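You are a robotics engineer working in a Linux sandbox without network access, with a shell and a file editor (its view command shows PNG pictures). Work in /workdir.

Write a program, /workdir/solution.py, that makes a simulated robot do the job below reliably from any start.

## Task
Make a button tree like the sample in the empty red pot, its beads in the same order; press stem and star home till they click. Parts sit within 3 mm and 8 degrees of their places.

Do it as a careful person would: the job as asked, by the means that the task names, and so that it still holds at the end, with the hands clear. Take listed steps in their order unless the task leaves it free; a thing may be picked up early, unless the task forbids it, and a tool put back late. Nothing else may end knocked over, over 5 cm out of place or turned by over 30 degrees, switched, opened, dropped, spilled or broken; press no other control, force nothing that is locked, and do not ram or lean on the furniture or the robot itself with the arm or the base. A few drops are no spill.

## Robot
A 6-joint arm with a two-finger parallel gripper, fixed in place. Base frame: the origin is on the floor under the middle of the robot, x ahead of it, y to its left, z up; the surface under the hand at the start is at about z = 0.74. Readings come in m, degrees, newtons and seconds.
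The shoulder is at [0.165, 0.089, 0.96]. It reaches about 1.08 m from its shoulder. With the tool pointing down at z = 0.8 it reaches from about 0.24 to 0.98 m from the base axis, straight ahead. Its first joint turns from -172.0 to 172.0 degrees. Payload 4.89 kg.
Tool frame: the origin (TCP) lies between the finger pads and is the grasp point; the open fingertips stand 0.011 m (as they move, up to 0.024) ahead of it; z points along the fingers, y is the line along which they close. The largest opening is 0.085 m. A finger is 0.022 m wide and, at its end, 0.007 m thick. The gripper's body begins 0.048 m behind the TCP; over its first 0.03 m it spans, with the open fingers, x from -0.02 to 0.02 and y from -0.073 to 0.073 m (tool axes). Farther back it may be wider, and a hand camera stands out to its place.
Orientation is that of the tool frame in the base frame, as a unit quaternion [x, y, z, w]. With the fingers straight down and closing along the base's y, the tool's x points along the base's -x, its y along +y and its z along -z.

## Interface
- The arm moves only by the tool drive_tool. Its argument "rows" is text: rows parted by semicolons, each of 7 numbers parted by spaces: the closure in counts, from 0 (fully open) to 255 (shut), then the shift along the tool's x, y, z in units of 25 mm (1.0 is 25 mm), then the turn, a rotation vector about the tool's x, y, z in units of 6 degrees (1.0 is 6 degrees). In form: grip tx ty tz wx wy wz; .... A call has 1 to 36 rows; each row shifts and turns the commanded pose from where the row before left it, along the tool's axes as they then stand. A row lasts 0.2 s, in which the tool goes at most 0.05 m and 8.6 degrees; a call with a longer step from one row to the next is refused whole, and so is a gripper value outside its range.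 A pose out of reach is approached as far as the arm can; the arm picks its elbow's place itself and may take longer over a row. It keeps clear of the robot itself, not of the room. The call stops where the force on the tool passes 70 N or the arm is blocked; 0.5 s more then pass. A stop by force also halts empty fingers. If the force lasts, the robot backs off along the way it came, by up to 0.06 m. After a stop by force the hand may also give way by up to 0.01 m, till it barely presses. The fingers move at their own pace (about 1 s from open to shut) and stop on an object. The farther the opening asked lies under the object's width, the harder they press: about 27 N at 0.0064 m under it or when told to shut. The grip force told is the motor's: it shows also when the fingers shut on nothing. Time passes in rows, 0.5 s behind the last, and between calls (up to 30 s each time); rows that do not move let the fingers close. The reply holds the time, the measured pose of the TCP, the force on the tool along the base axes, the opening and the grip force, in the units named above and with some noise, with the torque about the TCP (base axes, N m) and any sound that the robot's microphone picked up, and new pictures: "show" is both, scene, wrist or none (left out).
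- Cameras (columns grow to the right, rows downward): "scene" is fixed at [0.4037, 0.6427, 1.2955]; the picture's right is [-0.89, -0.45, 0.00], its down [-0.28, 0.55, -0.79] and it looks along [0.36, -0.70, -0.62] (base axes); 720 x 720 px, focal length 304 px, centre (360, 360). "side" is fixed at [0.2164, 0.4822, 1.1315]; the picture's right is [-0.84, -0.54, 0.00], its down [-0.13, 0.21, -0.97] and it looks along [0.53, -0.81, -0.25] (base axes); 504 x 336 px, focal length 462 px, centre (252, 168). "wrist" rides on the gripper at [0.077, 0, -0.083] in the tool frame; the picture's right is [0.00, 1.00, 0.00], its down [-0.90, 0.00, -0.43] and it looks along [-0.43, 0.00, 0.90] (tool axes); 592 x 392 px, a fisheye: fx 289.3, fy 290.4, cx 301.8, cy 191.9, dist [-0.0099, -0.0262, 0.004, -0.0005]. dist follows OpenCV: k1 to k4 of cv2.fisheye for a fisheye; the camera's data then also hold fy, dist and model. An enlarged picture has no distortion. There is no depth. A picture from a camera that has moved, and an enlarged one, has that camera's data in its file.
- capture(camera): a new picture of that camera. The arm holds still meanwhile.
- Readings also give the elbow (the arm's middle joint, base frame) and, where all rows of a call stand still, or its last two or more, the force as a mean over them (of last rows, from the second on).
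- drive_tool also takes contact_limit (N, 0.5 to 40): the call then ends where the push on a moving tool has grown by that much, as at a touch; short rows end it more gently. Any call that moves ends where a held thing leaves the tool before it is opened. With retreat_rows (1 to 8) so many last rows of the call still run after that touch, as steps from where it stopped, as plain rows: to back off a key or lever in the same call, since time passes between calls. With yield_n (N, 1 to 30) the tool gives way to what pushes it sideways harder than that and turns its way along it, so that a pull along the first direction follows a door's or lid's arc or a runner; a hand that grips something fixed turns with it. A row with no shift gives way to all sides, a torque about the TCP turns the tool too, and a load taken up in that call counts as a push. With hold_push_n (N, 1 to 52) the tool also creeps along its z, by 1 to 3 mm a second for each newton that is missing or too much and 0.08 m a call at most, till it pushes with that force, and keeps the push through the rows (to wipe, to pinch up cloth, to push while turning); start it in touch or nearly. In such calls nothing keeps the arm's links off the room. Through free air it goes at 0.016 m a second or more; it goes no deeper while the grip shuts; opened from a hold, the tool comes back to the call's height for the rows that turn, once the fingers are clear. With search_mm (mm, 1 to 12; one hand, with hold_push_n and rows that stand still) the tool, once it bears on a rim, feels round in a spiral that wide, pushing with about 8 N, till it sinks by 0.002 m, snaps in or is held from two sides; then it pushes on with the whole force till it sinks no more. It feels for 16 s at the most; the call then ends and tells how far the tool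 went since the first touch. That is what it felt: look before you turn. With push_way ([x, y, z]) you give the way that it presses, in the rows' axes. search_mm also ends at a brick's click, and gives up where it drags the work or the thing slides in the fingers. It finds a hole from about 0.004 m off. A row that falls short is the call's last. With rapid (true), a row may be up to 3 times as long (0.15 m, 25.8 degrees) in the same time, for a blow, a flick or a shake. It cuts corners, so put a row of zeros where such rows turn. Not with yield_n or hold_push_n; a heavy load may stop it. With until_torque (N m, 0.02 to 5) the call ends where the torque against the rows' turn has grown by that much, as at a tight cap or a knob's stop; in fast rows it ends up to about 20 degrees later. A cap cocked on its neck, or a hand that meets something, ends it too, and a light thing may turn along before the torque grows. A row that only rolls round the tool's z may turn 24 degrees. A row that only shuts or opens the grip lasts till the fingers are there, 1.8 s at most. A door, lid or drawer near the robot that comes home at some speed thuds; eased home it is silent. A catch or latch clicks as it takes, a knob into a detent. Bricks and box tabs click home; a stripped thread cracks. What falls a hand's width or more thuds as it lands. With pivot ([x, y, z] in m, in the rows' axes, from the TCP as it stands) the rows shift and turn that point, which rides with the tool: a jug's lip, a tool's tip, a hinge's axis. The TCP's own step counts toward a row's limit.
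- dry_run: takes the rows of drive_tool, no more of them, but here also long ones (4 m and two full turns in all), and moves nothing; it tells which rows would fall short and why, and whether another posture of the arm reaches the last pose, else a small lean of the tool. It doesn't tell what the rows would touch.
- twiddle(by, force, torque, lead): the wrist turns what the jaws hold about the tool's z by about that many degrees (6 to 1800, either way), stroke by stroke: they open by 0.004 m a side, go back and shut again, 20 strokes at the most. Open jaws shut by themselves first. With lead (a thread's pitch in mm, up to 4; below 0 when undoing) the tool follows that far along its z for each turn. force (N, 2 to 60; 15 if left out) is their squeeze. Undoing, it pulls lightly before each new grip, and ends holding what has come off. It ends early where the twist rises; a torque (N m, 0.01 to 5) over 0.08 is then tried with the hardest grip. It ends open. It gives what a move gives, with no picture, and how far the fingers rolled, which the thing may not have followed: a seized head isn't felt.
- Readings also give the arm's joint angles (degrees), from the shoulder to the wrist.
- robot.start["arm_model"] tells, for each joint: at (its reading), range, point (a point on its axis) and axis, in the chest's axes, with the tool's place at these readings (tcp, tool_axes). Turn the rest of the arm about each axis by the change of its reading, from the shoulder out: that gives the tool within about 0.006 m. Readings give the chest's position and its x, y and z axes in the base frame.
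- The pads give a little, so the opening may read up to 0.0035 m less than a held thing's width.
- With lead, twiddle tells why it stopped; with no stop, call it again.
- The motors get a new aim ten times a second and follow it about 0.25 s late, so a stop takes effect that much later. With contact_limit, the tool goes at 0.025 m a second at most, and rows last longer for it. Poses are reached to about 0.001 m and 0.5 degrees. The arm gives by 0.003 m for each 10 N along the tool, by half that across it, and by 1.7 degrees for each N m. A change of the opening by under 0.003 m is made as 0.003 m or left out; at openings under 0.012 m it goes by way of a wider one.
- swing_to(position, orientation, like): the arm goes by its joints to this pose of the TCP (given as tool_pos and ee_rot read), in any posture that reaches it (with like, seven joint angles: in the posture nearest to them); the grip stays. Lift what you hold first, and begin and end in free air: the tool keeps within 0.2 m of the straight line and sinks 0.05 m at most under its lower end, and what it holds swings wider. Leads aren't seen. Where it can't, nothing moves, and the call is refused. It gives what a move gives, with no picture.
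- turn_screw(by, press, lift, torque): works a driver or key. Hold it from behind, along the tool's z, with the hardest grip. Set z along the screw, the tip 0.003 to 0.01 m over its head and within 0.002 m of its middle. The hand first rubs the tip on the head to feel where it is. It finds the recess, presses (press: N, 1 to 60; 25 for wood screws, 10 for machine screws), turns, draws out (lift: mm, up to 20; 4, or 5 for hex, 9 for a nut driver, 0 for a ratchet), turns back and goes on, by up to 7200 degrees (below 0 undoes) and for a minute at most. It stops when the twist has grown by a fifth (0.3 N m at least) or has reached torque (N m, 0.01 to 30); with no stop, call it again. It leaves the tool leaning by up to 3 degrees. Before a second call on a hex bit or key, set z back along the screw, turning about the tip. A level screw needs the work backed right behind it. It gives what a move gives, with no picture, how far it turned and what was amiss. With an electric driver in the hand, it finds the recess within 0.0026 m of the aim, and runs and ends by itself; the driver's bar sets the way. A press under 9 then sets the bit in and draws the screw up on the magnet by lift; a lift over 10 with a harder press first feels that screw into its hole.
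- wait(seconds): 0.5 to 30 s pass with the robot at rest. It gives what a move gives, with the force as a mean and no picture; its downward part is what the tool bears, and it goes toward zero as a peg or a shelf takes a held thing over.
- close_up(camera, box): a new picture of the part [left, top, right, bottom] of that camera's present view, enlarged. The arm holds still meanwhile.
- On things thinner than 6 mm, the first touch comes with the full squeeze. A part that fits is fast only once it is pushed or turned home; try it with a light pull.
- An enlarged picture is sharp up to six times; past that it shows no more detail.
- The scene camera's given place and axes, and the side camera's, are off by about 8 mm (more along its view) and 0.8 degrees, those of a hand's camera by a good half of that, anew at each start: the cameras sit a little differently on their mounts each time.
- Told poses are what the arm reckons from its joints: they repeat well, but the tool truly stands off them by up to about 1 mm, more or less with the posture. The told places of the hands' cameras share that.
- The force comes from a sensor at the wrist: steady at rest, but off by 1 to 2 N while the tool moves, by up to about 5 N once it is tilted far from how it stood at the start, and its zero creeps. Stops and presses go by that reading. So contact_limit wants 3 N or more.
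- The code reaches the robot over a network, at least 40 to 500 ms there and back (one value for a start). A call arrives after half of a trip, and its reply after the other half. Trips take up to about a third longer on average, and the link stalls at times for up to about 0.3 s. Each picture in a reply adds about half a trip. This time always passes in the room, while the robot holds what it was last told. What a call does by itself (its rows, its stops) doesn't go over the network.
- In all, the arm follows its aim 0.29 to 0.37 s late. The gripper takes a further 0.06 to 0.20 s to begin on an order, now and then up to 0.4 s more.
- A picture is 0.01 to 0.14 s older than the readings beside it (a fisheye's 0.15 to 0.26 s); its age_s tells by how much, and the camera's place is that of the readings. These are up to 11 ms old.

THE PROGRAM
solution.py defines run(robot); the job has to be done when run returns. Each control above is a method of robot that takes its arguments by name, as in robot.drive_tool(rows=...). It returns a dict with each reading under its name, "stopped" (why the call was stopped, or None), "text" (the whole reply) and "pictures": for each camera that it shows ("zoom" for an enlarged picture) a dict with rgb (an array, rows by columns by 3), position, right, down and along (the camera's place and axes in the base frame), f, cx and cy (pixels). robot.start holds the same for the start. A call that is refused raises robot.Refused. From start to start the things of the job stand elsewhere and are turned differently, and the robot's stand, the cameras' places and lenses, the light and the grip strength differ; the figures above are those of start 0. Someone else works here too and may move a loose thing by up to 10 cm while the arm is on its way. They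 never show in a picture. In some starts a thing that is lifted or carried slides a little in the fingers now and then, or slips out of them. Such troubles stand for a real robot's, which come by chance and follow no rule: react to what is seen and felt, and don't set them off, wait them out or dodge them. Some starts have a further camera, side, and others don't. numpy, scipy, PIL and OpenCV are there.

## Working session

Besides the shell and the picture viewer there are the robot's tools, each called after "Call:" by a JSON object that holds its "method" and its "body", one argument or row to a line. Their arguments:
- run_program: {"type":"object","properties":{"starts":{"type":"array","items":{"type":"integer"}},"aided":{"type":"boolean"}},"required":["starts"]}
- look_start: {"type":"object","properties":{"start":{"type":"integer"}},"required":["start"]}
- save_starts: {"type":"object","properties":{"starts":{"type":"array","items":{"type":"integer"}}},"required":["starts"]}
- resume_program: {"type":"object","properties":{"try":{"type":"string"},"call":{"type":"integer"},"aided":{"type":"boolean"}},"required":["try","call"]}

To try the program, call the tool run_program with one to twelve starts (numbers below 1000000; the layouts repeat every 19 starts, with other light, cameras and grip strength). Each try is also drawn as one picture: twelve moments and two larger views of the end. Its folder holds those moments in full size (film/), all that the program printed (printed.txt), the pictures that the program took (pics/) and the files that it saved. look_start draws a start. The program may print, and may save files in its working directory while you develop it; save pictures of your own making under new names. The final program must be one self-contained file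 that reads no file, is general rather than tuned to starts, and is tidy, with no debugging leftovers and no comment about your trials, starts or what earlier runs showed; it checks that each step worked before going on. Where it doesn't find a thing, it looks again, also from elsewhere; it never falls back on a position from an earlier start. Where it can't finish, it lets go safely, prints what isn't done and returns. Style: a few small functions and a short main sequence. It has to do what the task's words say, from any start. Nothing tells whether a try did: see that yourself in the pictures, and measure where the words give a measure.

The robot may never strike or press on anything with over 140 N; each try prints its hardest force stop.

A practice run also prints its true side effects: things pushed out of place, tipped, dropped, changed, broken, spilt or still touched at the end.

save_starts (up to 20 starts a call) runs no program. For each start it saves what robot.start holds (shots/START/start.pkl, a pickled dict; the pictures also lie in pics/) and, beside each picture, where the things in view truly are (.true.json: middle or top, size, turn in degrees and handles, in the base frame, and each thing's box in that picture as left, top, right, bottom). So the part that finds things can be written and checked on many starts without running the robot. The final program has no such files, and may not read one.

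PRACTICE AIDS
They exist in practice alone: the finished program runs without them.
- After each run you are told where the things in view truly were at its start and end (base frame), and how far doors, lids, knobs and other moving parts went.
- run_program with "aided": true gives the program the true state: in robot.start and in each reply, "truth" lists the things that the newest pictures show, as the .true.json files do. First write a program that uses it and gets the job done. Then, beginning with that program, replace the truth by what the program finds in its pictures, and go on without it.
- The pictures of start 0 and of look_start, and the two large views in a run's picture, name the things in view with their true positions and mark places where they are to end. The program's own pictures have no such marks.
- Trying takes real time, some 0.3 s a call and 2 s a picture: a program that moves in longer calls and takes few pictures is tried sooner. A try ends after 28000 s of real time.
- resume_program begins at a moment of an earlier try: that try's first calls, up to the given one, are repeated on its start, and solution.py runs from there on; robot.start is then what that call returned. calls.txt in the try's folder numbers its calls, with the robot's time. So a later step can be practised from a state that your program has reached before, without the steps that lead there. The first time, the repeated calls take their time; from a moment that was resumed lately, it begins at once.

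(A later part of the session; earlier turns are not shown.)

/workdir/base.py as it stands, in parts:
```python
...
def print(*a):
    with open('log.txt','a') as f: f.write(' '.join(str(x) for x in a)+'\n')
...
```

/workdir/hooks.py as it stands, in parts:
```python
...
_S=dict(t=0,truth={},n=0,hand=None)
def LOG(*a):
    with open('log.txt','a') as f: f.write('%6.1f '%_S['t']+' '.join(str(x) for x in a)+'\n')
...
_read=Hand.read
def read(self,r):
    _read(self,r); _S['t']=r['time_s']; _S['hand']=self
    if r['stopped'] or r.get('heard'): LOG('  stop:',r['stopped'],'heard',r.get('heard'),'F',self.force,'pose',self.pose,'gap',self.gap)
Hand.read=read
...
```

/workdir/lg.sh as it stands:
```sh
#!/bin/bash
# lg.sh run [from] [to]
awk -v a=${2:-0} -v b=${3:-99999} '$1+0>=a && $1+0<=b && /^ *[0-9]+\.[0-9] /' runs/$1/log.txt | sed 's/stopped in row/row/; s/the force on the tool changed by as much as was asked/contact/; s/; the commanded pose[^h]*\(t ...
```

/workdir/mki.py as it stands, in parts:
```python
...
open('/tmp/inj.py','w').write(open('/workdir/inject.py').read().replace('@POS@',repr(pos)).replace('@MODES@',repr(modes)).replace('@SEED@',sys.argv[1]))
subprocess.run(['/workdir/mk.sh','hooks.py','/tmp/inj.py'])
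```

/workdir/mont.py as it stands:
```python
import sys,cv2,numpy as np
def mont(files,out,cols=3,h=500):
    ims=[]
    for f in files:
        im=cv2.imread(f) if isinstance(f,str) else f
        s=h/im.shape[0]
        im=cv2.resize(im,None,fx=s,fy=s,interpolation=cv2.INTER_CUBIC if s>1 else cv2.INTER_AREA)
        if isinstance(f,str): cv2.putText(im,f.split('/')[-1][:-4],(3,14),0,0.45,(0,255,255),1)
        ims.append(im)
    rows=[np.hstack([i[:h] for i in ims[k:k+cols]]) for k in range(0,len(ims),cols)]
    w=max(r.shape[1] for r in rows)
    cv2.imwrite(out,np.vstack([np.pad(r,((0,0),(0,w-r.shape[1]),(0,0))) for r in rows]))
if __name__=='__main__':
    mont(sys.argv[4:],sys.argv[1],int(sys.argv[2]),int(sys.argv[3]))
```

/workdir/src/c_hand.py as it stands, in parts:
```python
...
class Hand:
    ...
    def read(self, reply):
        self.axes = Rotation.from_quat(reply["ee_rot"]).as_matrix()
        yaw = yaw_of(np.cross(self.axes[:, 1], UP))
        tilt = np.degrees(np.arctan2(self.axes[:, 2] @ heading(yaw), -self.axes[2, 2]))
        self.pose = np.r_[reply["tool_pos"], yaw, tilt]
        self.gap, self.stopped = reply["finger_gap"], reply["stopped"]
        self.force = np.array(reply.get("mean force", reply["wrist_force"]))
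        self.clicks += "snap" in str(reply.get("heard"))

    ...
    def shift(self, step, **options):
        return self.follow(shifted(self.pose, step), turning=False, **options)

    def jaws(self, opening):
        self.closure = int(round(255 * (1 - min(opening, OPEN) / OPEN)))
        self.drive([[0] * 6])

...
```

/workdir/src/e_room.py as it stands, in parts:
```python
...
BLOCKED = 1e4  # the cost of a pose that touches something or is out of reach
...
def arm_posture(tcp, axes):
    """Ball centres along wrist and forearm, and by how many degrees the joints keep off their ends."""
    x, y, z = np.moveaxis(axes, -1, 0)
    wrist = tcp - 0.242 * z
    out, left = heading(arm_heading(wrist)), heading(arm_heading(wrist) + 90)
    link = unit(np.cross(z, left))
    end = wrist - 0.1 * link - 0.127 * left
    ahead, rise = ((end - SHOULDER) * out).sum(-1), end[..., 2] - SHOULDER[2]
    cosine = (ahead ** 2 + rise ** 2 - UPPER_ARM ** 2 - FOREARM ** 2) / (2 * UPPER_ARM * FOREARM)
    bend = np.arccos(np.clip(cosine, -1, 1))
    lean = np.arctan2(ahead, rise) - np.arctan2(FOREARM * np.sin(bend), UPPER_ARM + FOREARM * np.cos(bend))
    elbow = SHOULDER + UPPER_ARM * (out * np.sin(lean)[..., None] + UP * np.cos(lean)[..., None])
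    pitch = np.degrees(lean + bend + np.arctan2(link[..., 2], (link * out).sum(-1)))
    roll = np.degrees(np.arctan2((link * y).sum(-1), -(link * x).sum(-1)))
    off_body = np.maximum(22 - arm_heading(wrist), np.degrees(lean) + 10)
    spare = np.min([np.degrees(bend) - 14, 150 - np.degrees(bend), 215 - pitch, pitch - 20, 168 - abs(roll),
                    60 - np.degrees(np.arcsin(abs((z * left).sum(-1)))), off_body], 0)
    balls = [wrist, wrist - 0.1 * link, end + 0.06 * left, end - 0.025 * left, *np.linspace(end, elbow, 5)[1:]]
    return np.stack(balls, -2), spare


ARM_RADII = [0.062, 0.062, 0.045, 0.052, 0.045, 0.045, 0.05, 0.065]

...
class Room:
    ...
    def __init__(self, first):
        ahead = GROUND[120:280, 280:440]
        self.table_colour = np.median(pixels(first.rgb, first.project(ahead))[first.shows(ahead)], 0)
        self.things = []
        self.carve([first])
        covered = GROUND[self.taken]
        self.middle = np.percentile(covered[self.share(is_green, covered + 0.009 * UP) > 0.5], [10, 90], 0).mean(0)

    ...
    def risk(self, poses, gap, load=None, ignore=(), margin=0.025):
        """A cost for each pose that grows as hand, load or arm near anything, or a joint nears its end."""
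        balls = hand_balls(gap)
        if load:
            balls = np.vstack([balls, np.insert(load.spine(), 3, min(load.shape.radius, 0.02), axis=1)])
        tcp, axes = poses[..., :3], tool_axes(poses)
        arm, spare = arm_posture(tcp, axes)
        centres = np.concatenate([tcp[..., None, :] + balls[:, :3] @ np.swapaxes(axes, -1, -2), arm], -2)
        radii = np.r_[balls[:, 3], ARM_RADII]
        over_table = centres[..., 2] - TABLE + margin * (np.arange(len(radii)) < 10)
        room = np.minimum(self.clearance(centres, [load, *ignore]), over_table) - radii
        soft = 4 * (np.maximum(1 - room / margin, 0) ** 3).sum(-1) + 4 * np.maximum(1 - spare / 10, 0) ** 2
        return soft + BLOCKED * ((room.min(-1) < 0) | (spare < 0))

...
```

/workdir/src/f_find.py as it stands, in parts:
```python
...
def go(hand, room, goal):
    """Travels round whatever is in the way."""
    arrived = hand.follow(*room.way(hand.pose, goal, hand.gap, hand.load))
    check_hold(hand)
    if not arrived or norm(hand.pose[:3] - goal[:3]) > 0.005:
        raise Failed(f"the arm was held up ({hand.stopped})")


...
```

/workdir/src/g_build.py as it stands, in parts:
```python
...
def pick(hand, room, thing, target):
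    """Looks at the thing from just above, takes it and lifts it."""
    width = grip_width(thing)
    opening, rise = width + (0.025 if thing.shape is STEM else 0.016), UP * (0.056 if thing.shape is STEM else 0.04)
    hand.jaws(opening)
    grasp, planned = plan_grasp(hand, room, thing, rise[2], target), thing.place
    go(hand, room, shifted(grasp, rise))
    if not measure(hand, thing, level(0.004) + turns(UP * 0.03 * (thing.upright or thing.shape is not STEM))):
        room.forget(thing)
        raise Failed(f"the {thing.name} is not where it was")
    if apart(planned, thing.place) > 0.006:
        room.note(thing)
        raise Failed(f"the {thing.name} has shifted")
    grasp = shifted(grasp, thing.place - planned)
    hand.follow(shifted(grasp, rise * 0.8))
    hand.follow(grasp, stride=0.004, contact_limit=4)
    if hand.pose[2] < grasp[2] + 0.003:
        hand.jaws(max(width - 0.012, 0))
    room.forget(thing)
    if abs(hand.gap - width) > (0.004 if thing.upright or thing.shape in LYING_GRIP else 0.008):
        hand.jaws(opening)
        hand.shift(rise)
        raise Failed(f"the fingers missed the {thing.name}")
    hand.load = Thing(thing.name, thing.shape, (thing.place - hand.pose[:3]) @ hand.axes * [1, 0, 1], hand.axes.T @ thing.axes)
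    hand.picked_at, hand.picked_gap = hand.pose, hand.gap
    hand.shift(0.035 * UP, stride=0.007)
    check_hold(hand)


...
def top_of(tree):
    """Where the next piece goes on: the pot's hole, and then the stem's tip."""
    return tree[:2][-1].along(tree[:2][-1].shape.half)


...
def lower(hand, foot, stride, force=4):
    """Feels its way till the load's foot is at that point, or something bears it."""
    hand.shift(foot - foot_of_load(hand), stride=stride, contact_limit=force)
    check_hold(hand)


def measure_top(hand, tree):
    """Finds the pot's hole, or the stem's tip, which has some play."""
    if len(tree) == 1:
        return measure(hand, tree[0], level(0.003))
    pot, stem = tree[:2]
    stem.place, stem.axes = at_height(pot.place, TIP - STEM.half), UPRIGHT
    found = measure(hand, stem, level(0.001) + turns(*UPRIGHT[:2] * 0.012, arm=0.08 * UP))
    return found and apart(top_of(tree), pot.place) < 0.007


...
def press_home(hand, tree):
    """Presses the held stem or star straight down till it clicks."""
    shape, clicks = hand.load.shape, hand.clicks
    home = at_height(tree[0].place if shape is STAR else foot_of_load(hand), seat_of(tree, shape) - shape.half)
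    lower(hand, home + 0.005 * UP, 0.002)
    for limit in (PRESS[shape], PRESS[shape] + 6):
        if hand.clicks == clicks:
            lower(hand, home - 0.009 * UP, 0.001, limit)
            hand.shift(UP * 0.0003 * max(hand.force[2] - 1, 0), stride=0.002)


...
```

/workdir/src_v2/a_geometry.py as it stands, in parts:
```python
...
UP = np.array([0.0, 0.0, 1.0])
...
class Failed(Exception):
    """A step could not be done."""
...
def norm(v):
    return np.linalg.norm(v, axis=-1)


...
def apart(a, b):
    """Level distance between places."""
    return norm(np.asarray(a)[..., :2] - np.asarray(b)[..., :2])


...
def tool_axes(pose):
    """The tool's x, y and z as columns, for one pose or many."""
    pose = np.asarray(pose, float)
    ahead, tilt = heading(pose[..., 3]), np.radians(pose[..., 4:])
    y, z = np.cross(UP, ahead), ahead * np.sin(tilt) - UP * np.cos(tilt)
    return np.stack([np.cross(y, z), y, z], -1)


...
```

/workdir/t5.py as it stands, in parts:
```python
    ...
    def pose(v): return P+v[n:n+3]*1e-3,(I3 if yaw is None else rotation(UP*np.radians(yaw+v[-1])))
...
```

```bash
cd /workdir && cat > ed.py <<'EOF'
def sub(f,a,b):
    s=open('/workdir/src/'+f).read(); assert s.count(a)==1,(f,a,s.count(a)); open('/workdir/src/'+f,'w').write(s.replace(a,b))
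EOF
python3 - <<'EOF'
from ed import sub
sub('e_room.py','''    balls = [wrist, wrist - 0.1 * link, end + 0.06 * left, end - 0.025 * left, *np.linspace(end, elbow, 5)[1:]]
''','''    forearm = [end + share * (elbow - end) for share in (-0.02, 0.1, 0.22, 0.35, 0.5, 0.7, 1)]
    balls = [wrist, wrist - 0.06 * link, wrist - 0.115 * link, end + 0.075 * left, *forearm]
''')
sub('e_room.py','''ARM_RADII = [0.062, 0.062, 0.045, 0.052, 0.045, 0.045, 0.05, 0.065]''','''ARM_RADII = [0.062, 0.048, 0.048, 0.048] + [0.072] * 7''')
sub('e_room.py','''        self.things = []
''','''        self.things, self.mishaps = [], []
''')
sub('e_room.py','''        """A cost for each pose that grows as hand, load or arm near anything, or a joint nears its end."""''','''        """A cost for each pose that grows near anything in the room, a joint's end or an earlier mishap."""''')
sub('e_room.py','''        return soft + BLOCKED *''','''        for pose in self.mishaps:
            soft = soft + 30 * ((norm(tcp - pose[:3]) < 0.03) & (axes[..., 2] @ tool_axes(pose)[:, 2] > 0.98))
        return soft + BLOCKED *''')
sub('c_hand.py','''        self.gap, self.stopped = reply["finger_gap"], reply["stopped"]
        self.force = np.array(reply.get("mean force", reply["wrist_force"]))
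''','''        self.gap = reply["finger_gap"]
        self.stopped = "it leant on something" if "leant on" in reply["text"] else reply["stopped"]
''')
sub('f_find.py','''        raise Failed(f"the arm was held up ({hand.stopped})")''','''        room.mishaps += [hand.pose, goal]
        raise Failed(f"the arm was held up ({hand.stopped})")''')
sub('g_build.py','''        hand.jaws(max(width - 0.012, 0))
''','''        hand.jaws(max(width - 0.012, 0))
    else:
        room.mishaps.append(grasp)
''')
sub('g_build.py','''            lower(hand, home - 0.009 * UP, 0.001, limit)
            hand.shift(UP * 0.0003 * max(hand.force[2] - 1, 0), stride=0.002)
''','''            lower(hand, home - 0.016 * UP, 0.001, limit)
''')
sub('g_build.py','''apart(top_of(tree), pot.place) < 0.007''','''apart(top_of(tree), pot.place) < 0.01''')
s=open('hooks.py').read()
s=s.replace("""_read(self,r); _S['t']=r['time_s']; _S['hand']=self
    if r['stopped'] or r.get('heard'): LOG('  stop:',r['stopped'],""","""_read(self,r); _S['t']=r['time_s']; _S['hand']=self; self.force=np.array(r['wrist_force'])
    for l in r['text'].split('\\n'):
        if 'leant' in l or 'out of reach' in l: LOG('  NOTE',l); print('NOTE',_S['t'],l[:120])
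    if r['stopped'] or r.get('heard'): LOG('  stop:',r['stopped'],""")
open('hooks.py','w').write(s)
EOF
./mk.sh hooks.py; ./lg.sh 017_start10 280 420 | grep -v " go \|lower \|foot off" | cut -c1-140 | grep -v "B58 m=0.[012]" | head -60
```

```text
1288 solution.py
 289.0 sits_on ('reel', ([ 0.8056, -0.0791, 0.753 ])) call 112
 293.0 fit#93 REEL m=0.68 at [ 0.8387 -0.2071 0.7985] moved [ 0.3 0.9 -0.5] ax [0. 0.] ERR [-0.3 -0.1 -0.5] tilt 0
 293.0 add ('button', ([ 0.7363, -0.2785, 0.7445])) call 114
 299.2 fit#94 B58 m=0.50 at [ 0.736 -0.2782 0.7445] moved [-0.4 0.3 0. ] ax [0. 0.] ERR [-1. -0.2 -0.5] tilt 0
 309.4 put_on ('button', ([ 0.736 , -0.2782, 0.7445])) call 121
 309.4 start_on 0.0 call 121
 314.0 fit#95 STEM m=0.47 at [ 0.8397 -0.2046 0.855 ] moved [1.2 3.4 0. ] ax [0.2 2.1] ERR [ 0.7 0.4 -2. ] tilt 2
 314.0 find_tree_again call 123
 314.0 survey call 123
 336.1 -> [ 0.3405 -0.4995] [1.139 0.604] [ 0.8387 -0.21 0.74 ]
 341.8 fit#96 POT m=0.74 at [ 0.8384 -0.2084 0.7622] moved [ 0.9 1.6 -0.8] ax [0. 0.] ERR [-0.6 -0.4 -0.8] tilt 0
 341.8 !!! start_on Failed: the pot is not where it was
 341.8 !!! put_on Failed: the pot is not where it was
 341.8 put_on ('button', ([ 0.736 , -0.2782, 0.7445])) call 135
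 341.8 start_on 0.0 call 135
 346.2 fit#97 STEM m=0.49 at [ 0.8394 -0.205 0.855 ] moved [0.9 3.4 0. ] ax [0.2 2.1] ERR [ 0.4 0. -2. ] tilt 2
 349.1 stop: row 9: the held thing left the tool heard thud F [ 0.3 -0.77 0.18] pose [ 0.8405 -0.2018 0.9879 0.2292 0.2292] gap 0.0457
 349.1 !!! start_on Failed: the button slipped out
 349.1 !!! put_on Failed: the button slipped out
 349.1 sits_on ('button', ([ 0.736 , -0.2782, 0.7445])) call 138
 353.2 -> NOT ON
 353.2 find_again ('button', ([ 0.736 , -0.2782, 0.7445])) call 140
 353.2 survey call 140
 375.5 -> [ 0.3405 -0.497 ] [1.139 0.604] [ 0.8387 -0.21 0.74 ]
 375.5 identify [ 0.8725 -0.4425 0.74 ] call 150
 381.3 fit#99 B58 m=0.36 at [ 0.8716 -0.4409 0.7445] moved [-0.9 1.6 0. ] ax [0. 0.] ERR [-1.4 0.1 0.5] tilt 180
 381.3 fit#100 B50 m=0.15 at [ 0.8735 -0.4475 0.7445] moved [ 1. -5. 0.] ax [0. 0.] ERR [ 0.5 -6.5 0.5] tilt 180
 381.3 fit#101 B43 m=0.15 at [ 0.8701 -0.4512 0.7445] moved [-2.4 -8.7 0. ] ax [0. 0.] ERR [ -2.9 -10.2 0.5] tilt 180
 381.3 fit#114 B58 m=0.57 at [ 0.8717 -0.4409 0.7445] moved [-0.8 1.6 0. ] ax [0. 0.] ERR [-1.3 0.1 0.5] tilt 180
 381.3 -> button [0.18 0.54 0.28] [ 0. 0. -1.]
 396.0 fit#115 B58 m=0.57 at [ 0.872 -0.4415 0.7445] moved [ 0.3 -0.7 0. ] ax [0. 0.] ERR [-1. -0.5 0.5] tilt 180
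 406.3 put_on ('button', ([ 0.872 , -0.4415, 0.7445])) call 159
 406.3 turn_over call 159
 406.3 set_down [ 0.881 -0.3233 0.777 10. 50. ] call 159
 419.7 stop: row 22: contact heard None F [-0.36 2.41 6.16] pose [ 0.8811 -0.3239 0.7762 10.0009 50.0163] gap 0.0576
```

Call:
{"method": "run_program", "body": {
  "starts": [10,13,14,15,16],
  "aided": true
}}

```text
start 10: the program ran to its end; ended at 851 s after 343 calls; force stops 0; side effects: none; picture: runs/021_start10/film.png
truly, at the start (base frame, m): empty tree pot middle [0.839, -0.208, 0.763], turned 5.0 degrees; trunk reel middle [0.807, -0.079, 0.753], turned -35.0 degrees; largest tree button middle [0.737, -0.278, 0.745], turned -107.0 degrees; barrel bead middle [0.521, -0.147, 0.748], turned 155.0 degrees; large tree button middle [0.622, -0.273, 0.745], turned 73.0 degrees; barrel bead middle [0.76, -0.011, 0.748], turned -108.0 degrees; medium tree button middle [0.659, -0.045, 0.745], turned -172.0 degrees; barrel bead middle [0.675, -0.121, 0.748], turned 152.0 degrees; small tree button middle [0.596, -0.389, 0.744], turned 158.0 degrees; barrel bead middle [0.564, -0.205, 0.748], turned -58.0 degrees; smallest tree button middle [0.962, -0.409, 0.744], turned -96.0 degrees; barrel bead middle [0.965, -0.108, 0.748], turned -44.0 degrees; tree stem middle [0.749, -0.4, 0.839], turned -86.0 degrees; tree star middle [0.698, -0.403, 0.786], turned -86.0 degrees; large turntable middle [0.71, 0.118, 0.757], turned -65.0 degrees; stem holder middle [0.724, -0.402, 0.757], turned -86.0 degrees
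truly, at the end (base frame, m): empty tree pot middle [0.839, -0.208, 0.763], turned 5.0 degrees; trunk reel middle [0.84, -0.207, 0.799], turned -43.0 degrees; largest tree button middle [0.839, -0.208, 0.816], turned -112.0 degrees; barrel bead middle [0.839, -0.208, 0.829], turned 100.0 degrees; large tree button middle [0.839, -0.207, 0.841], turned 67.0 degrees; barrel bead middle [0.839, -0.208, 0.853], turned -106.0 degrees; medium tree button middle [0.839, -0.208, 0.866], turned -172.0 degrees; barrel bead middle [0.839, -0.208, 0.878], turned 154.0 degrees; small tree button middle [0.839, -0.208, 0.891], turned 159.0 degrees; barrel bead middle [0.839, -0.208, 0.903], turned -59.0 degrees; smallest tree button middle [0.839, -0.208, 0.916], turned -59.0 degrees; barrel bead middle [0.839, -0.208, 0.928], turned 43.0 degrees; tree stem middle [0.839, -0.208, 0.855], turned -37.0 degrees; tree star middle [0.839, -0.208, 0.958], turned 0.0 degrees
Once more: the stem does not go on.
Once more: the bead is not where it was.
The tree is not done, as the finished tree does not look like the sample. 13 of its 13 pieces are on.

start 13: the program ran to its end; ended at 621 s after 257 calls; force stops 0; side effects: none; picture: runs/021_start13/film.png
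truly, at the start (base frame, m): empty tree pot middle [0.748, -0.157, 0.763], turned -4.0 degrees; trunk reel middle [0.881, 0.019, 0.753], turned -82.0 degrees; largest tree button middle [0.652, -0.448, 0.745], turned -107.0 degrees; barrel bead middle [0.549, -0.22, 0.748], turned 43.0 degrees; large tree button middle [0.526, -0.38, 0.745], turned -73.0 degrees; barrel bead middle [0.792, -0.39, 0.748], turned 70.0 degrees; medium tree button middle [0.82, -0.045, 0.745], turned -173.0 degrees; barrel bead middle [0.831, -0.196, 0.748], turned 167.0 degrees; small tree button middle [0.568, -0.137, 0.744], turned -70.0 degrees; barrel bead middle [0.696, -0.272, 0.748], turned -87.0 degrees; smallest tree button middle [0.754, -0.032, 0.744], turned 57.0 degrees; barrel bead middle [0.64, -0.165, 0.748], turned -169.0 degrees; tree stem middle [0.831, -0.29, 0.839], turned -104.0 degrees; tree star middle [0.781, -0.278, 0.786], turned -104.0 degrees; stem holder middle [0.806, -0.284, 0.757], turned -104.0 degrees
truly, at the end (base frame, m): empty tree pot middle [0.748, -0.157, 0.763], turned -4.0 degrees; trunk reel middle [0.748, -0.157, 0.799], turned -95.0 degrees; largest tree button middle [0.748, -0.157, 0.816], turned -37.0 degrees; barrel bead middle [0.749, -0.157, 0.829], turned 34.0 degrees; large tree button middle [0.749, -0.158, 0.841], turned -65.0 degrees; barrel bead middle [0.748, -0.158, 0.854], turned 108.0 degrees; medium tree button middle [0.82, -0.045, 0.745], turned -173.0 degrees; barrel bead middle [0.831, -0.196, 0.748], turned 167.0 degrees; small tree button middle [0.568, -0.137, 0.744], turned -70.0 degrees; barrel bead middle [0.696, -0.272, 0.748], turned -87.0 degrees; smallest tree button middle [0.754, -0.032, 0.744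], turned 57.0 degrees; barrel bead middle [0.64, -0.165, 0.748], turned -169.0 degrees; tree stem middle [0.748, -0.157, 0.855], turned -104.0 degrees; tree star middle [0.781, -0.278, 0.786], turned -104.0 degrees
Once more: the arm has no room to take the bead.
Once more: the arm has no room to take the bead.
Once more: the arm has no room to take the bead.
Once more: the arm has no room to take the bead.
Once more: the arm has no room to take the bead.
Once more: the arm has no room to take the bead.
Once more: the arm has no room to take the bead.
Once more: the arm has no room to take the bead.
Once more: the arm has no room to take the bead.
The tree is not done, as the bead could not be put on. 5 of its 13 pieces are on.

start 14: the program ran to its end; ended at 843 s after 332 calls; force stops 0; side effects: none; picture: runs/021_start14/film.png
truly, at the start (base frame, m): empty tree pot middle [0.621, -0.094, 0.763], turned 84.0 degrees; trunk reel middle [0.77, -0.247, 0.753], turned 84.0 degrees; largest tree button middle [0.839, -0.031, 0.745], turned -24.0 degrees; barrel bead middle [0.709, -0.06, 0.748], turned 95.0 degrees; large tree button middle [0.732, -0.121, 0.745], turned -78.0 degrees; barrel bead middle [0.598, -0.314, 0.748], turned -69.0 degrees; medium tree button middle [0.506, -0.122, 0.745], turned 59.0 degrees; barrel bead middle [0.658, -0.257, 0.748], turned 170.0 degrees; small tree button middle [0.503, -0.363, 0.744], turned 139.0 degrees; barrel bead middle [0.767, -0.323, 0.748], turned -12.0 degrees; smallest tree button middle [0.565, -0.387, 0.744], turned -160.0 degrees; barrel bead middle [0.483, -0.305, 0.748], turned -27.0 degrees; tree stem middle [0.719, -0.38, 0.839], turned -84.0 degrees; tree star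 middle [0.668, -0.385, 0.786], turned -84.0 degrees; large turntable middle [0.61, 0.118, 0.757], turned -65.0 degrees; stem holder middle [0.693, -0.383, 0.757], turned -84.0 degrees
truly, at the end (base frame, m): empty tree pot middle [0.621, -0.094, 0.763], turned 84.0 degrees; trunk reel middle [0.621, -0.094, 0.799], turned 77.0 degrees; largest tree button middle [0.621, -0.094, 0.816], turned -22.0 degrees; barrel bead middle [0.621, -0.094, 0.829], turned 134.0 degrees; large tree button middle [0.621, -0.094, 0.841], turned -69.0 degrees; barrel bead middle [0.621, -0.094, 0.853], turned -69.0 degrees; medium tree button middle [0.62, -0.094, 0.866], turned 80.0 degrees; barrel bead middle [0.621, -0.094, 0.878], turned 169.0 degrees; small tree button middle [0.621, -0.094, 0.891], turned 159.0 degrees; barrel bead middle [0.621, -0.094, 0.903], turned -21.0 degrees; smallest tree button middle [0.621, -0.094, 0.916], turned -160.0 degrees; barrel bead middle [0.621, -0.094, 0.928], turned -19.0 degrees; tree stem middle [0.621, -0.094, 0.855], turned -64.0 degrees; tree star middle [0.621, -0.094, 0.958], turned 0.0 degrees
Once more: the fingers missed the button.
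The tree is done.

start 15: the program ran to its end; ended at 975 s after 374 calls; force stops 0; side effects: none; picture: runs/021_start15/film.png
truly, at the start (base frame, m): empty tree pot middle [0.551, -0.135, 0.763], turned 0.0 degrees; trunk reel middle [0.754, -0.192, 0.753], turned -162.0 degrees; largest tree button middle [0.74, 0.005, 0.745], turned -138.0 degrees; barrel bead middle [0.48, -0.009, 0.748], turned -20.0 degrees; large tree button middle [0.497, -0.257, 0.745], turned 174.0 degrees; barrel bead middle [0.443, -0.107, 0.748], turned -13.0 degrees; medium tree button middle [0.854, -0.051, 0.745], turned 165.0 degrees; barrel bead middle [0.587, 0.035, 0.748], turned -138.0 degrees; small tree button middle [0.403, -0.256, 0.744], turned 43.0 degrees; barrel bead middle [0.744, 0.08, 0.748], turned -121.0 degrees; smallest tree button middle [0.82, -0.177, 0.744], turned -6.0 degrees; barrel bead middle [0.867, 0.007, 0.748], turned -55.0 degrees; tree stem middle [0.696, -0.391, 0.839], turned -106.0 degrees; tree star middle [0.646, -0.377, 0.786], turned -106.0 degrees
truly, at the end (base frame, m): empty tree pot middle [0.551, -0.135, 0.763], turned 0.0 degrees; trunk reel middle [0.551, -0.135, 0.799], turned -150.0 degrees; largest tree button middle [0.551, -0.134, 0.816], turned -152.0 degrees; barrel bead middle [0.551, -0.135, 0.829], turned -20.0 degrees; large tree button middle [0.551, -0.135, 0.841], turned 172.0 degrees; barrel bead middle [0.551, -0.134, 0.853], turned -6.0 degrees; medium tree button middle [0.551, -0.134, 0.866], turned -6.0 degrees; barrel bead middle [0.551, -0.135, 0.878], turned -165.0 degrees; small tree button middle [0.551, -0.135, 0.891], turned 40.0 degrees; barrel bead middle [0.551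, -0.135, 0.903], turned -171.0 degrees; smallest tree button middle [0.551, -0.135, 0.916], turned -4.0 degrees; barrel bead middle [0.551, -0.135, 0.928], turned -83.0 degrees; tree stem middle [0.551, -0.135, 0.855], turned -21.0 degrees; tree star middle [0.551, -0.135, 0.958], turned 0.0 degrees
Once more: the button slipped out.
Once more: the button slipped out.
Once more: the button had to be turned over.
Once more: the button is not where it was.
The tree is done.

start 16: the program ran to its end; ended at 761 s after 333 calls; force stops 0; side effects: none; picture: runs/021_start16/film.png
truly, at the start (base frame, m): empty tree pot middle [0.677, -0.273, 0.763], turned -169.0 degrees; trunk reel middle [0.519, -0.422, 0.753], turned -151.0 degrees; largest tree button middle [0.697, -0.167, 0.745], turned 24.0 degrees; barrel bead middle [0.595, -0.283, 0.748], turned -83.0 degrees; large tree button middle [0.804, -0.381, 0.745], turned -61.0 degrees; barrel bead middle [0.689, -0.371, 0.748], turned 86.0 degrees; medium tree button middle [0.839, -0.52, 0.745], turned 140.0 degrees; barrel bead middle [0.51, -0.242, 0.748], turned -80.0 degrees; small tree button middle [0.399, -0.454, 0.744], turned -147.0 degrees; barrel bead middle [0.495, -0.308, 0.748], turned -174.0 degrees; smallest tree button middle [0.61, -0.38, 0.744], turned 35.0 degrees; barrel bead middle [0.447, -0.348, 0.748], turned -68.0 degrees; tree stem middle [0.665, -0.512, 0.839], turned -83.0 degrees; tree star middle [0.613, -0.518, 0.786], turned -83.0 degrees; stem holder middle [0.639, -0.515, 0.757], turned -83.0 degrees
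truly, at the end (base frame, m): empty tree pot middle [0.677, -0.273, 0.763], turned -169.0 degrees; trunk reel middle [0.677, -0.273, 0.799], turned -139.0 degrees; largest tree button middle [0.677, -0.273, 0.816], turned 7.0 degrees; barrel bead middle [0.678, -0.273, 0.829], turned -84.0 degrees; large tree button middle [0.677, -0.273, 0.841], turned -60.0 degrees; barrel bead middle [0.678, -0.273, 0.853], turned 114.0 degrees; medium tree button middle [0.677, -0.273, 0.866], turned -142.0 degrees; barrel bead middle [0.677, -0.273, 0.878], turned -82.0 degrees; small tree button middle [0.678, -0.273, 0.891], turned 53.0 degrees; barrel bead middle [0.677, -0.273, 0.903], turned -176.0 degrees; smallest tree button middle [0.678, -0.273, 0.916], turned 35.0 degrees; barrel bead middle [0.678, -0.274, 0.928], turned -47.0 degrees; tree stem middle [0.678, -0.273, 0.855], turned -43.0 degrees; tree star middle [0.678, -0.274, 0.958], turned 0.0 degrees; long spacer middle [0.55, 0.147, 0.762], turned -90.0 degrees; large turntable middle [0.61, 0.018, 0.757], turned -65.0 degrees
Once more: the fingers missed the button.
The tree is done.
```

```bash
cd /workdir && ./lg.sh 021_start10 | grep -A40 check_tree | grep -v " go " | cut -c1-170; ./lg.sh 021_start10 | grep -E "^ *[0-9.]+ +-> (bead|\[\[)" | head; for r in 021_start14 021_start16; do ./lg.sh $r | grep -B3 "pick Failed" | cut -c1-170; done;  ./lg.sh 021_start10 | grep -B8 "start_on Failed" | cut -c1-170; cat dev.py
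```

```text
 831.8 check_tree call 336
 831.8 read_tree ('pot', ([ 0.8383, -0.2079, 0.763 ])) -14.95636662829214 call 336
 836.7 fit#145 B58 m=0.48 at [ 0.841 -0.2108 0.8131] moved [ 2.7 -2.9 -3.4] ax [0. 0.] ERR [ 2. -2.8 -2.9] tilt 0
 836.7 -> None
 836.7 read_tree ('pot', ([ 0.8383, -0.2079, 0.763 ])) -54.95636662829214 call 338
 840.4 fit#146 B58 m=0.56 at [ 0.8404 -0.2112 0.8134] moved [ 2.1 -3.3 -3.1] ax [0. 0.] ERR [ 1.4 -3.2 -2.6] tilt 0
 840.4 -> None
 840.4 read_tree ('pot', ([ 0.8383, -0.2079, 0.763 ])) 25.043633371707863 call 340
 845.9 fit#147 B58 m=0.54 at [ 0.8422 -0.207 0.8133] moved [ 4. 0.9 -3.2] ax [0. 0.] ERR [ 3.2 1. -2.7] tilt 0
 845.9 -> None
 845.9 !!! check_tree Failed: the finished tree does not look like the sample
 845.9 withdraw call 342
 851.2 END cpu 66 calls 343
 99.2 -> bead [0.47 0.2 0.33] [0. 0. 1.]
 105.4 -> bead [0.11 0.22 0.68] [0. 0. 1.]
 110.6 -> bead [0.34 0.32 0.34] [0. 0. 1.]
 144.0 -> bead [0.71 0.26 0.03] [0. 0. 1.]
 155.8 -> bead [0.78 0.09 0.13] [0. 0. 1.]
 162.3 -> [[0.76, 0.11, 0.12], [0.34, 0.33, 0.32], [0.1, 0.22, 0.68], [0.72, 0.26, 0.03], [0.49, 0.2, 0.31]]
 363.3 -> bead [0.79 0.09 0.12] [0. 0. 1.]
 351.9 add ('button', ([ 0.7321, -0.122 , 0.7445])) call 135
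 354.4 go [ 0.734 -0.1216 0.8035 10. -5. ] call 136
 359.7 fit#91 B50 m=0.73 at [ 0.7321 -0.122 0.7445] moved [-0. -0. 0.] ax [0. 0.] ERR [ 0.1 -1. -0.5] tilt 0
 370.8 !!! pick Failed: the fingers missed the button
 229.6 add ('button', ([ 0.6964, -0.1681, 0.7445])) call 97
 231.6 go [ 0.6964 -0.1681 0.801 40. 0. ] call 98
 237.2 fit#83 B58 m=0.80 at [ 0.6964 -0.1678 0.7445] moved [0.1 0.2 0. ] ax [0. 0.] ERR [-0.6 -0.8 -0.5] tilt 0
 247.3 !!! pick Failed: the fingers missed the button
 184.9 fit#79 POT m=0.61 at [ 0.8384 -0.208 0.763 ] moved [-0.2 -0.1 0. ] ax [0. 0.] ERR [-0.6 0. 0. ] tilt 0
 184.9 go [ 0.8344 -0.2077 0.9796 0. 10.162 ] call 71
 188.6 fit#80 STEM m=0.64 at [ 0.8396 -0.2083 0.8952] moved [ 1.2 -0.9 -1.8] ax [-0.1 0.1] ERR [ 1.6 -0.3 -1.8] tilt 0
 191.0 lower [ 0.8384 -0.208 0.789 ] 0.003 call 74
 193.2 -> foot off [ 0.5 -0.1 -0.6] F [-0.2 -0.1 1.3]
 193.2 lower [ 0.8384 -0.208 0.781 ] 0.001 call 75
 195.9 stop: row 9: contact heard None F [ 0.5 -0.2 1.7] pose [ 0.8333 -0.2065 0.9619 0.3327 9.8696] gap 0.0079
 195.9 -> foot off [-0.6 0. 3.5] F [ 0.5 -0.2 1.7]
 198.4 !!! start_on Failed: the stem does not go on
import pickle,glob,types,json
src=''.join(open(f).read() for f in sorted(glob.glob('/workdir/src/[a-z]_*.py')))
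exec(src)
from mont import mont
np.set_printoptions(precision=4,suppress=True,linewidth=170)
I3=np.eye(3)
def mkpic(d,err=np.zeros(6)):
    h=types.SimpleNamespace(gap=d['gap'],pose=np.r_[d['tcp'],0,0],axes=d['tool'],camera_error=np.array(err))
    return Picture(d['data'],h)
def from_reply(r,err=np.zeros(6)):
    return mkpic(dict(gap=r['finger_gap'],tcp=np.array(r['tool_pos']),tool=Rotation.from_quat(r['ee_rot']).as_matrix(),data=list(r['pictures'].values())[0]),err)
def draw(pic,shape,p,R,scale=1,im=None,keep=None):
    if im is None: im=cv2.resize(pic.rgb[:,:,::-1],None,fx=scale,fy=scale,interpolation=cv2.INTER_CUBIC)
    pts,_=shape.edges((pic.eye-p)@R); P=p+pts@R.T
    P=P[pic.shows(P)&(keep(P) if keep else True)]
    for u,v in (pic.project(P)+0.5)*scale-0.5: cv2.circle(im,(int(u*16),int(v*16)),12,(255,255,0),-1,cv2.LINE_AA,4)
    return im
def rect(pic,o,ex,ey,nx,ny,res=1e-4,grid=5):
    a,b=np.meshgrid(np.arange(-nx,nx+res/2,res),np.arange(ny,-ny-res/2,-res))
    im=pixels(pic.rgb,pic.project(o+a[...,None]*ex+b[...,None]*ey))[:,:,::-1].copy()
    for k in range(-100,101):
        u=int(round((k*1e-3+nx)/res)); v=int(round((ny-k*1e-3)/res)); L=12 if k%5==0 else 5
        cv2.line(im,(u,0),(u,L),(255,255,0)); cv2.line(im,(0,v),(L,v),(255,255,0))
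        if k%grid==0:
            cv2.putText(im,str(k),(u-6,24),0,0.35,(255,255,0)); cv2.putText(im,str(k),(14,v+4),0,0.35,(255,255,0))
            for j in range(-100,101,grid): cv2.circle(im,(u,int(round((ny-j*1e-3)/res))),1,(255,255,0),-1)
    return im
```

```bash
cd /workdir && python3 mont.py v/m.png 3 520 runs/021_start10/fit145.jpg runs/021_start10/fit146.jpg runs/021_start10/fit147.jpg; for r in 021_start14 021_start16; do ./lg.sh $r | grep -A30 "pick Failed" | grep -m1 -A1 "identify" | cut -c1-170; done; grep -h "fit#.* B[0-9]* " runs/0{12,17,21}_*/log.txt | wc -l; for r in runs/0{12,17,21}_*; do awk '/read_tree/{f=1;next} /->/{f=0} f' $r/log.txt | grep fit | sed 's/.*m=\([0-9.]*\) .*moved \[\([^]]*\)\].*/\1 \2/' | awk '{printf "%s:%s ",$1,$4}'; echo; done
```

```text
 396.6 identify [ 0.675 -0.185 0.74 ] call 155
 396.6 go [ 0.6465 -0.19 0.9741 10. 5. ] call 155
 271.5 identify [ 0.7375 -0.115 0.74 ] call 117
 271.5 go [ 0.7086 -0.115 0.9741 0. 5. ] call 117
1177
0.65:-1.2 0.67:-1.1 0.63:-0.9 0.59:-0.9 0.56:-0.5 0.65:-1.3 0.62:-1.2 0.60:-1.2 0.53:-1.6 0.53:-1.6 
0.62:-1.7 0.62:-1.3 0.61:-1. 0.55:-0.7 0.50:-0.2 0.64:-2.1 0.57:-1.9 0.53:-1.8 0.56:-1.5 0.54:-1.7 
0.64:-1.2 0.65:-1.1 0.60:-0.9 0.56:-0.8 0.49:-0.4 0.61:-1.7 0.58:-1.4 0.53:-2. 0.53:-1.1 0.49:-1.6 
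0.59:-1.8 0.62:-1.7 0.59:-1.6 0.50:-1.5 0.40:-0.8 
0.67:-1.6 0.68:-1.6 0.69:-1.6 0.62:-1.5 0.59:-1. 0.67:-1.4 0.61:-1.1 0.57:-0.9 0.55:-1.2 0.50:-1.5 
0.64:-1.4 0.64:-1.3 0.61:-1.3 0.58:-1.3 0.51:-0.5 0.68:-1.6 0.63:-1.4 0.59:-1.3 0.54:-1.7 0.46:-1.1 
0.61:-0.9 0.62:-0.2 0.61:-0.5 0.51:-0.2 0.48:0.1 
0.64:0.6 0.64:0.8 0.62:0.4 0.56:0.2 0.52:0.4 0.61:-0.9 0.63:-0.7 0.60:-0.6 0.60:-1.2 0.56:-1.1 
0.61:-2.1 0.58:-1.6 0.58:-1.5 0.48:-1.2 0.43:-1.1 0.48:-3.4 0.56:-3.1 0.54:-3.2 
0.61:-1. 0.61:-0.3 0.58:-0.3 0.53:-0.3 0.47:0.2 
0.66:-1.3 0.65:-0.7 0.61:-1. 0.56:-1. 0.53:-0.7 0.66:-1.4 0.66:-1.6 0.61:-2.1 0.57:-2.1 0.51:-2. 
0.65:-1.5 0.64:-1.6 0.63:-1.3 0.55:-1.4 0.53:-1.3 0.66:-1.3 0.64:-1.7 0.53:-2.3 0.56:-1.7 0.50:-1.9 
0.57:-1.1 0.61:-0.5 0.58:-0.6 0.49:-0.3 0.46:0. 0.59:-1.8 0.57:-1.9 0.55:-0.9 0.49:-1.4 0.45:-1.7 
```

View /workdir/v/m.png

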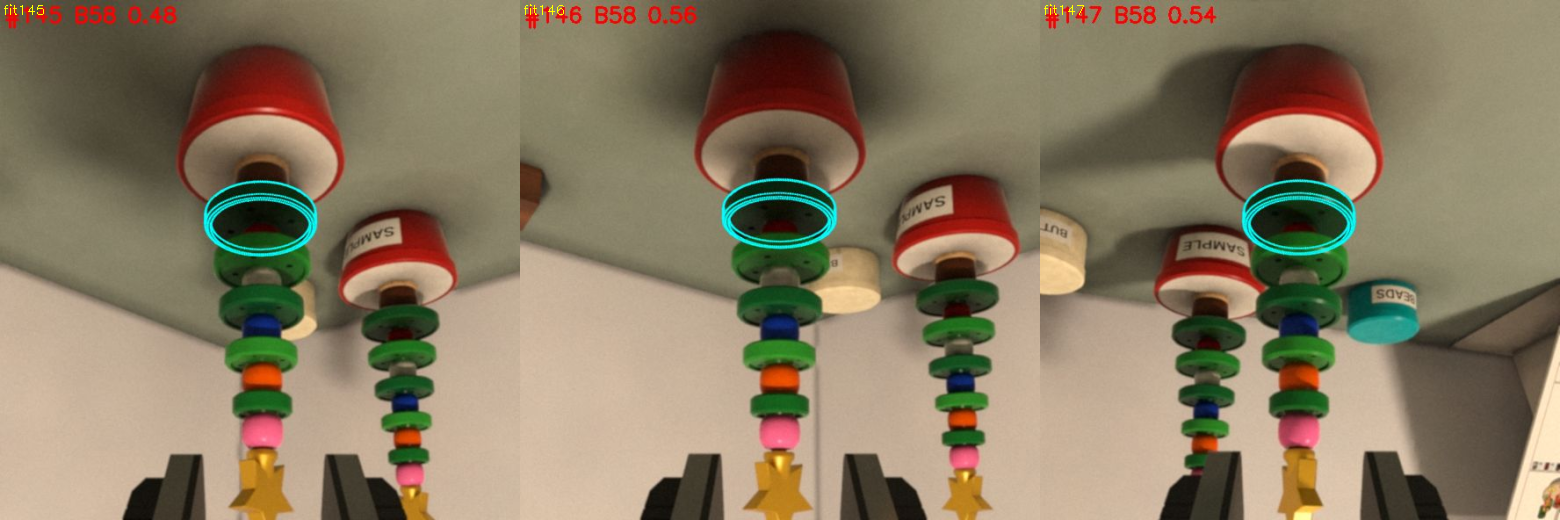

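```bash
cd /workdir && ./lg.sh 021_start13 385 640 | grep -v " go \|lower \|foot off" | cut -c1-150 | grep -v " m=0.[012].*tilt 0" | head -40; ./lg.sh 021_start13 0 200 | grep -- "-> bead\|-> \[\["
```

```text
 390.7 put_on ('bead', ([ 0.7915, -0.3902, 0.748 ])) call 165
 390.7 start_on 0.0 call 165
 394.9 fit#101 STEM m=0.48 at [ 0.7468 -0.1577 0.855 ] moved [0.5 0.1 0. ] ax [0.1 0.1] ERR [-1.2 -0.7 0. ] tilt 0
 397.7 fit#102 BEAD m=0.64 at [ 0.744 -0.1583 0.9765] moved [-3.1 -0.6 2.2] ax [ 1. -0.1] ERR [-4. -0.3 1.5] tilt 0
 415.2 sits_on ('bead', ([ 0.7915, -0.3902, 0.748 ])) call 175
 418.4 fit#103 BEAD m=0.48 at [ 0.7427 -0.1579 0.8583] moved [-3.6 -0.2 4.3] ax [0. 0.] ERR [-5.3 0.1 4.3] tilt 0
 418.4 -> NOT ON
 418.4 find_again ('bead', ([ 0.7915, -0.3902, 0.748 ])) call 177
 418.4 survey call 177
 437.9 -> [ 0.2905 -0.4995] [1.089 0.604] [ 0.7595 -0.2413 0.74 ]
 437.9 identify [ 0.9875 -0.35 0.74 ] call 187
 442.9 identify [0.6025 0.2625 0.74 ] call 189
 450.9 fit#119 BEAD m=0.36 at [0.6081 0.2417 0.75 ] moved [ 5.6 -20.8 0. ] ax [13.2 55.8] ERR [-31.9 406.7 2. ] tilt 0
 450.9 fit#120 BEAD m=0.33 at [0.6051 0.2649 0.75 ] moved [2.6 2.4 0. ] ax [ 3.8 57.2] ERR [-34.9 429.9 2. ] tilt 0
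 450.9 identify [0.6 0.31 0.74] call 191
 455.9 fit#124 BEAD m=0.32 at [0.6 0.3053 0.748 ] moved [-0. -4.7 0. ] ax [0. 0.] ERR [-40. 470.3 0. ] tilt 0
 455.9 fit#128 BEAD m=0.43 at [0.6009 0.305 0.75 ] moved [ 0.9 -5. 0. ] ax [57. 6.] ERR [-39.1 470. 2. ] tilt 0
 455.9 fit#129 BEAD m=0.43 at [0.6005 0.3049 0.75 ] moved [ 0.5 -5.1 0. ] ax [50.7 26.6] ERR [-39.5 469.9 2. ] tilt 0
 455.9 fit#130 BEAD m=0.41 at [0.6004 0.3048 0.75 ] moved [ 0.4 -5.2 0. ] ax [42.8 38.1] ERR [-39.6 469.8 2. ] tilt 0
 455.9 fit#131 BEAD m=0.42 at [0.596 0.3079 0.75 ] moved [-4. -2.1 0. ] ax [-2.7 57.2] ERR [-44. 472.9 2. ] tilt 0
 455.9 fit#132 BEAD m=0.39 at [0.6006 0.305 0.75 ] moved [ 0.6 -5. 0. ] ax [-38.7 42.3] ERR [-39.4 470. 2. ] tilt 0
 455.9 fit#133 BEAD m=0.44 at [0.6006 0.3051 0.75 ] moved [ 0.6 -4.9 0. ] ax [-49.2 29.4] ERR [-39.4 470.1 2. ] tilt 0
 455.9 survey 35.0 call 193
 477.4 -> [ 0.2955 -0.497 ] [1.0915 0.604 ] [ 0.7595 -0.2413 0.74 ]
 477.4 identify [ 0.9875 -0.35 0.74 ] call 203
 482.5 identify [ 1.01 -0.105 0.74 ] call 205
 489.7 identify [0.6025 0.2775 0.74 ] call 207
 496.4 fit#154 BEAD m=0.30 at [0.6101 0.24 0.75 ] moved [ 7.6 -37.5 0. ] ax [ 55.6 -13.7] ERR [-29.9 405. 2. ] tilt 0
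 496.4 fit#155 BEAD m=0.41 at [0.6012 0.3058 0.75 ] moved [-1.3 28.3 0. ] ax [48.1 31.2] ERR [-38.8 470.8 2. ] tilt 0
 496.4 fit#159 BEAD m=0.30 at [0.611 0.2401 0.75 ] moved [ 8.5 -37.4 0. ] ax [-49. 29.7] ERR [-29. 405.1 2. ] tilt 0
 496.4 identify [0.5975 0.3075 0.74 ] call 209
 501.2 fit#161 BEAD m=0.30 at [0.6 0.3054 0.748 ] moved [ 2.5 -2.1 0. ] ax [0. 0.] ERR [-40. 470.4 0. ] tilt 0
 501.2 fit#165 BEAD m=0.42 at [0.6011 0.305 0.75 ] moved [ 3.6 -2.5 0. ] ax [57.3 2. ] ERR [-38.9 470. 2. ] tilt 0
 501.2 fit#166 BEAD m=0.42 at [0.6006 0.3049 0.75 ] moved [ 3.1 -2.6 0. ] ax [52.3 23.5] ERR [-39.4 469.9 2. ] tilt 0
 501.2 fit#167 BEAD m=0.43 at [0.6006 0.3043 0.75 ] moved [ 3.1 -3.2 0. ] ax [37.3 43.5] ERR [-39.4 469.3 2. ] tilt 0
 501.2 fit#168 BEAD m=0.40 at [0.5996 0.303 0.75 ] moved [ 2.1 -4.5 0. ] ax [ 8.1 56.7] ERR [-40.4 468. 2. ] tilt 0
 501.2 fit#169 BEAD m=0.39 at [0.6007 0.3058 0.75 ] moved [ 3.2 -1.7 0. ] ax [-30.5 48.5] ERR [-39.3 470.8 2. ] tilt 0
 501.2 fit#170 BEAD m=0.44 at [0.6007 0.3051 0.75 ] moved [ 3.2 -2.4 0. ] ax [-49.7 28.4] ERR [-39.3 470.1 2. ] tilt 0
 501.2 identify [0.5975 0.3325 0.74 ] call 211
 506.0 fit#176 BEAD m=0.42 at [0.6011 0.3047 0.75 ] moved [ 3.6 -27.8 0. ] ax [57.3 1. ] ERR [-38.9 469.7 2. ] tilt 0
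 82.1 -> bead [0.72 0.25 0.03] [0. 0. 1.]
 90.6 -> bead [0.1 0.2 0.69] [0. 0. 1.]
 95.8 -> bead [0.48 0.2 0.32] [0. 0. 1.]
 101.4 -> bead [0.35 0.32 0.33] [0. 0. 1.]
 117.4 -> bead [0.79 0.1 0.12] [0. 0. 1.]
 151.6 -> [[0.81, 0.09, 0.11], [0.35, 0.34, 0.32], [0.09, 0.22, 0.69], [0.72, 0.25, 0.03], [0.49, 0.2, 0.32]]
```

```bash
cd /workdir && ./lg.sh 021_start13 506 640 | grep -v " go \|lower \|foot off" | cut -c1-150 | grep -v " m=0.[01234].*tilt 0" | head -20; python3 mont.py v/m.png 3 400 runs/021_start13/fit103.jpg runs/021_start13/fit133.jpg $(./lg.sh 021_start13 506 640 | grep " m=0.[5-9]" | tail -1 | sed 's/.*fit#\([0-9]*\).*/runs\/021_start13\/fit\1.jpg/')
```

```text
 506.0 identify [0.75 0.3575 0.74 ] call 213
 511.6 identify [0.77 0.3825 0.74 ] call 215
 516.1 identify [0.32 0.58 0.74] call 217
 524.0 survey -35.0 call 219
 550.1 -> [ 0.2905 -0.4995] [1.0915 0.604 ] [ 0.7595 -0.2413 0.74 ]
 550.1 identify [ 0.99 -0.35 0.74] call 229
 554.6 identify [ 0.32 -0.38 0.74] call 231
 563.3 identify [ 0.32 -0.4075 0.74 ] call 233
 568.5 identify [0.5975 0.2825 0.74 ] call 235
 578.1 identify [0.5975 0.3075 0.74 ] call 237
 582.6 identify [0.7475 0.355 0.74 ] call 239
 588.0 identify [0.5975 0.3625 0.74 ] call 241
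 593.3 identify [0.6175 0.4925 0.74 ] call 243
 598.8 identify [0.6725 0.51 0.74 ] call 245
 603.1 fit#300 BEAD m=0.52 at [0.6633 0.4941 0.75 ] moved [ -9.2 -15.9 0. ] ax [ 5. 57.1] ERR [ 23.3 659.1 2. ] tilt 0
 603.1 fit#301 BEAD m=0.50 at [0.6631 0.4946 0.75 ] moved [ -9.4 -15.4 0. ] ax [-25.6 51.3] ERR [ 23.1 659.6 2. ] tilt 0
 603.1 -> bead [0.37 0.32 0.3 ] [0.09 1. 0. ]
 606.8 !!! pick Failed: the arm has no room to take the bead
 608.1 !!! pick Failed: the arm has no room to take the bead
 609.2 !!! pick Failed: the arm has no room to take the bead
```

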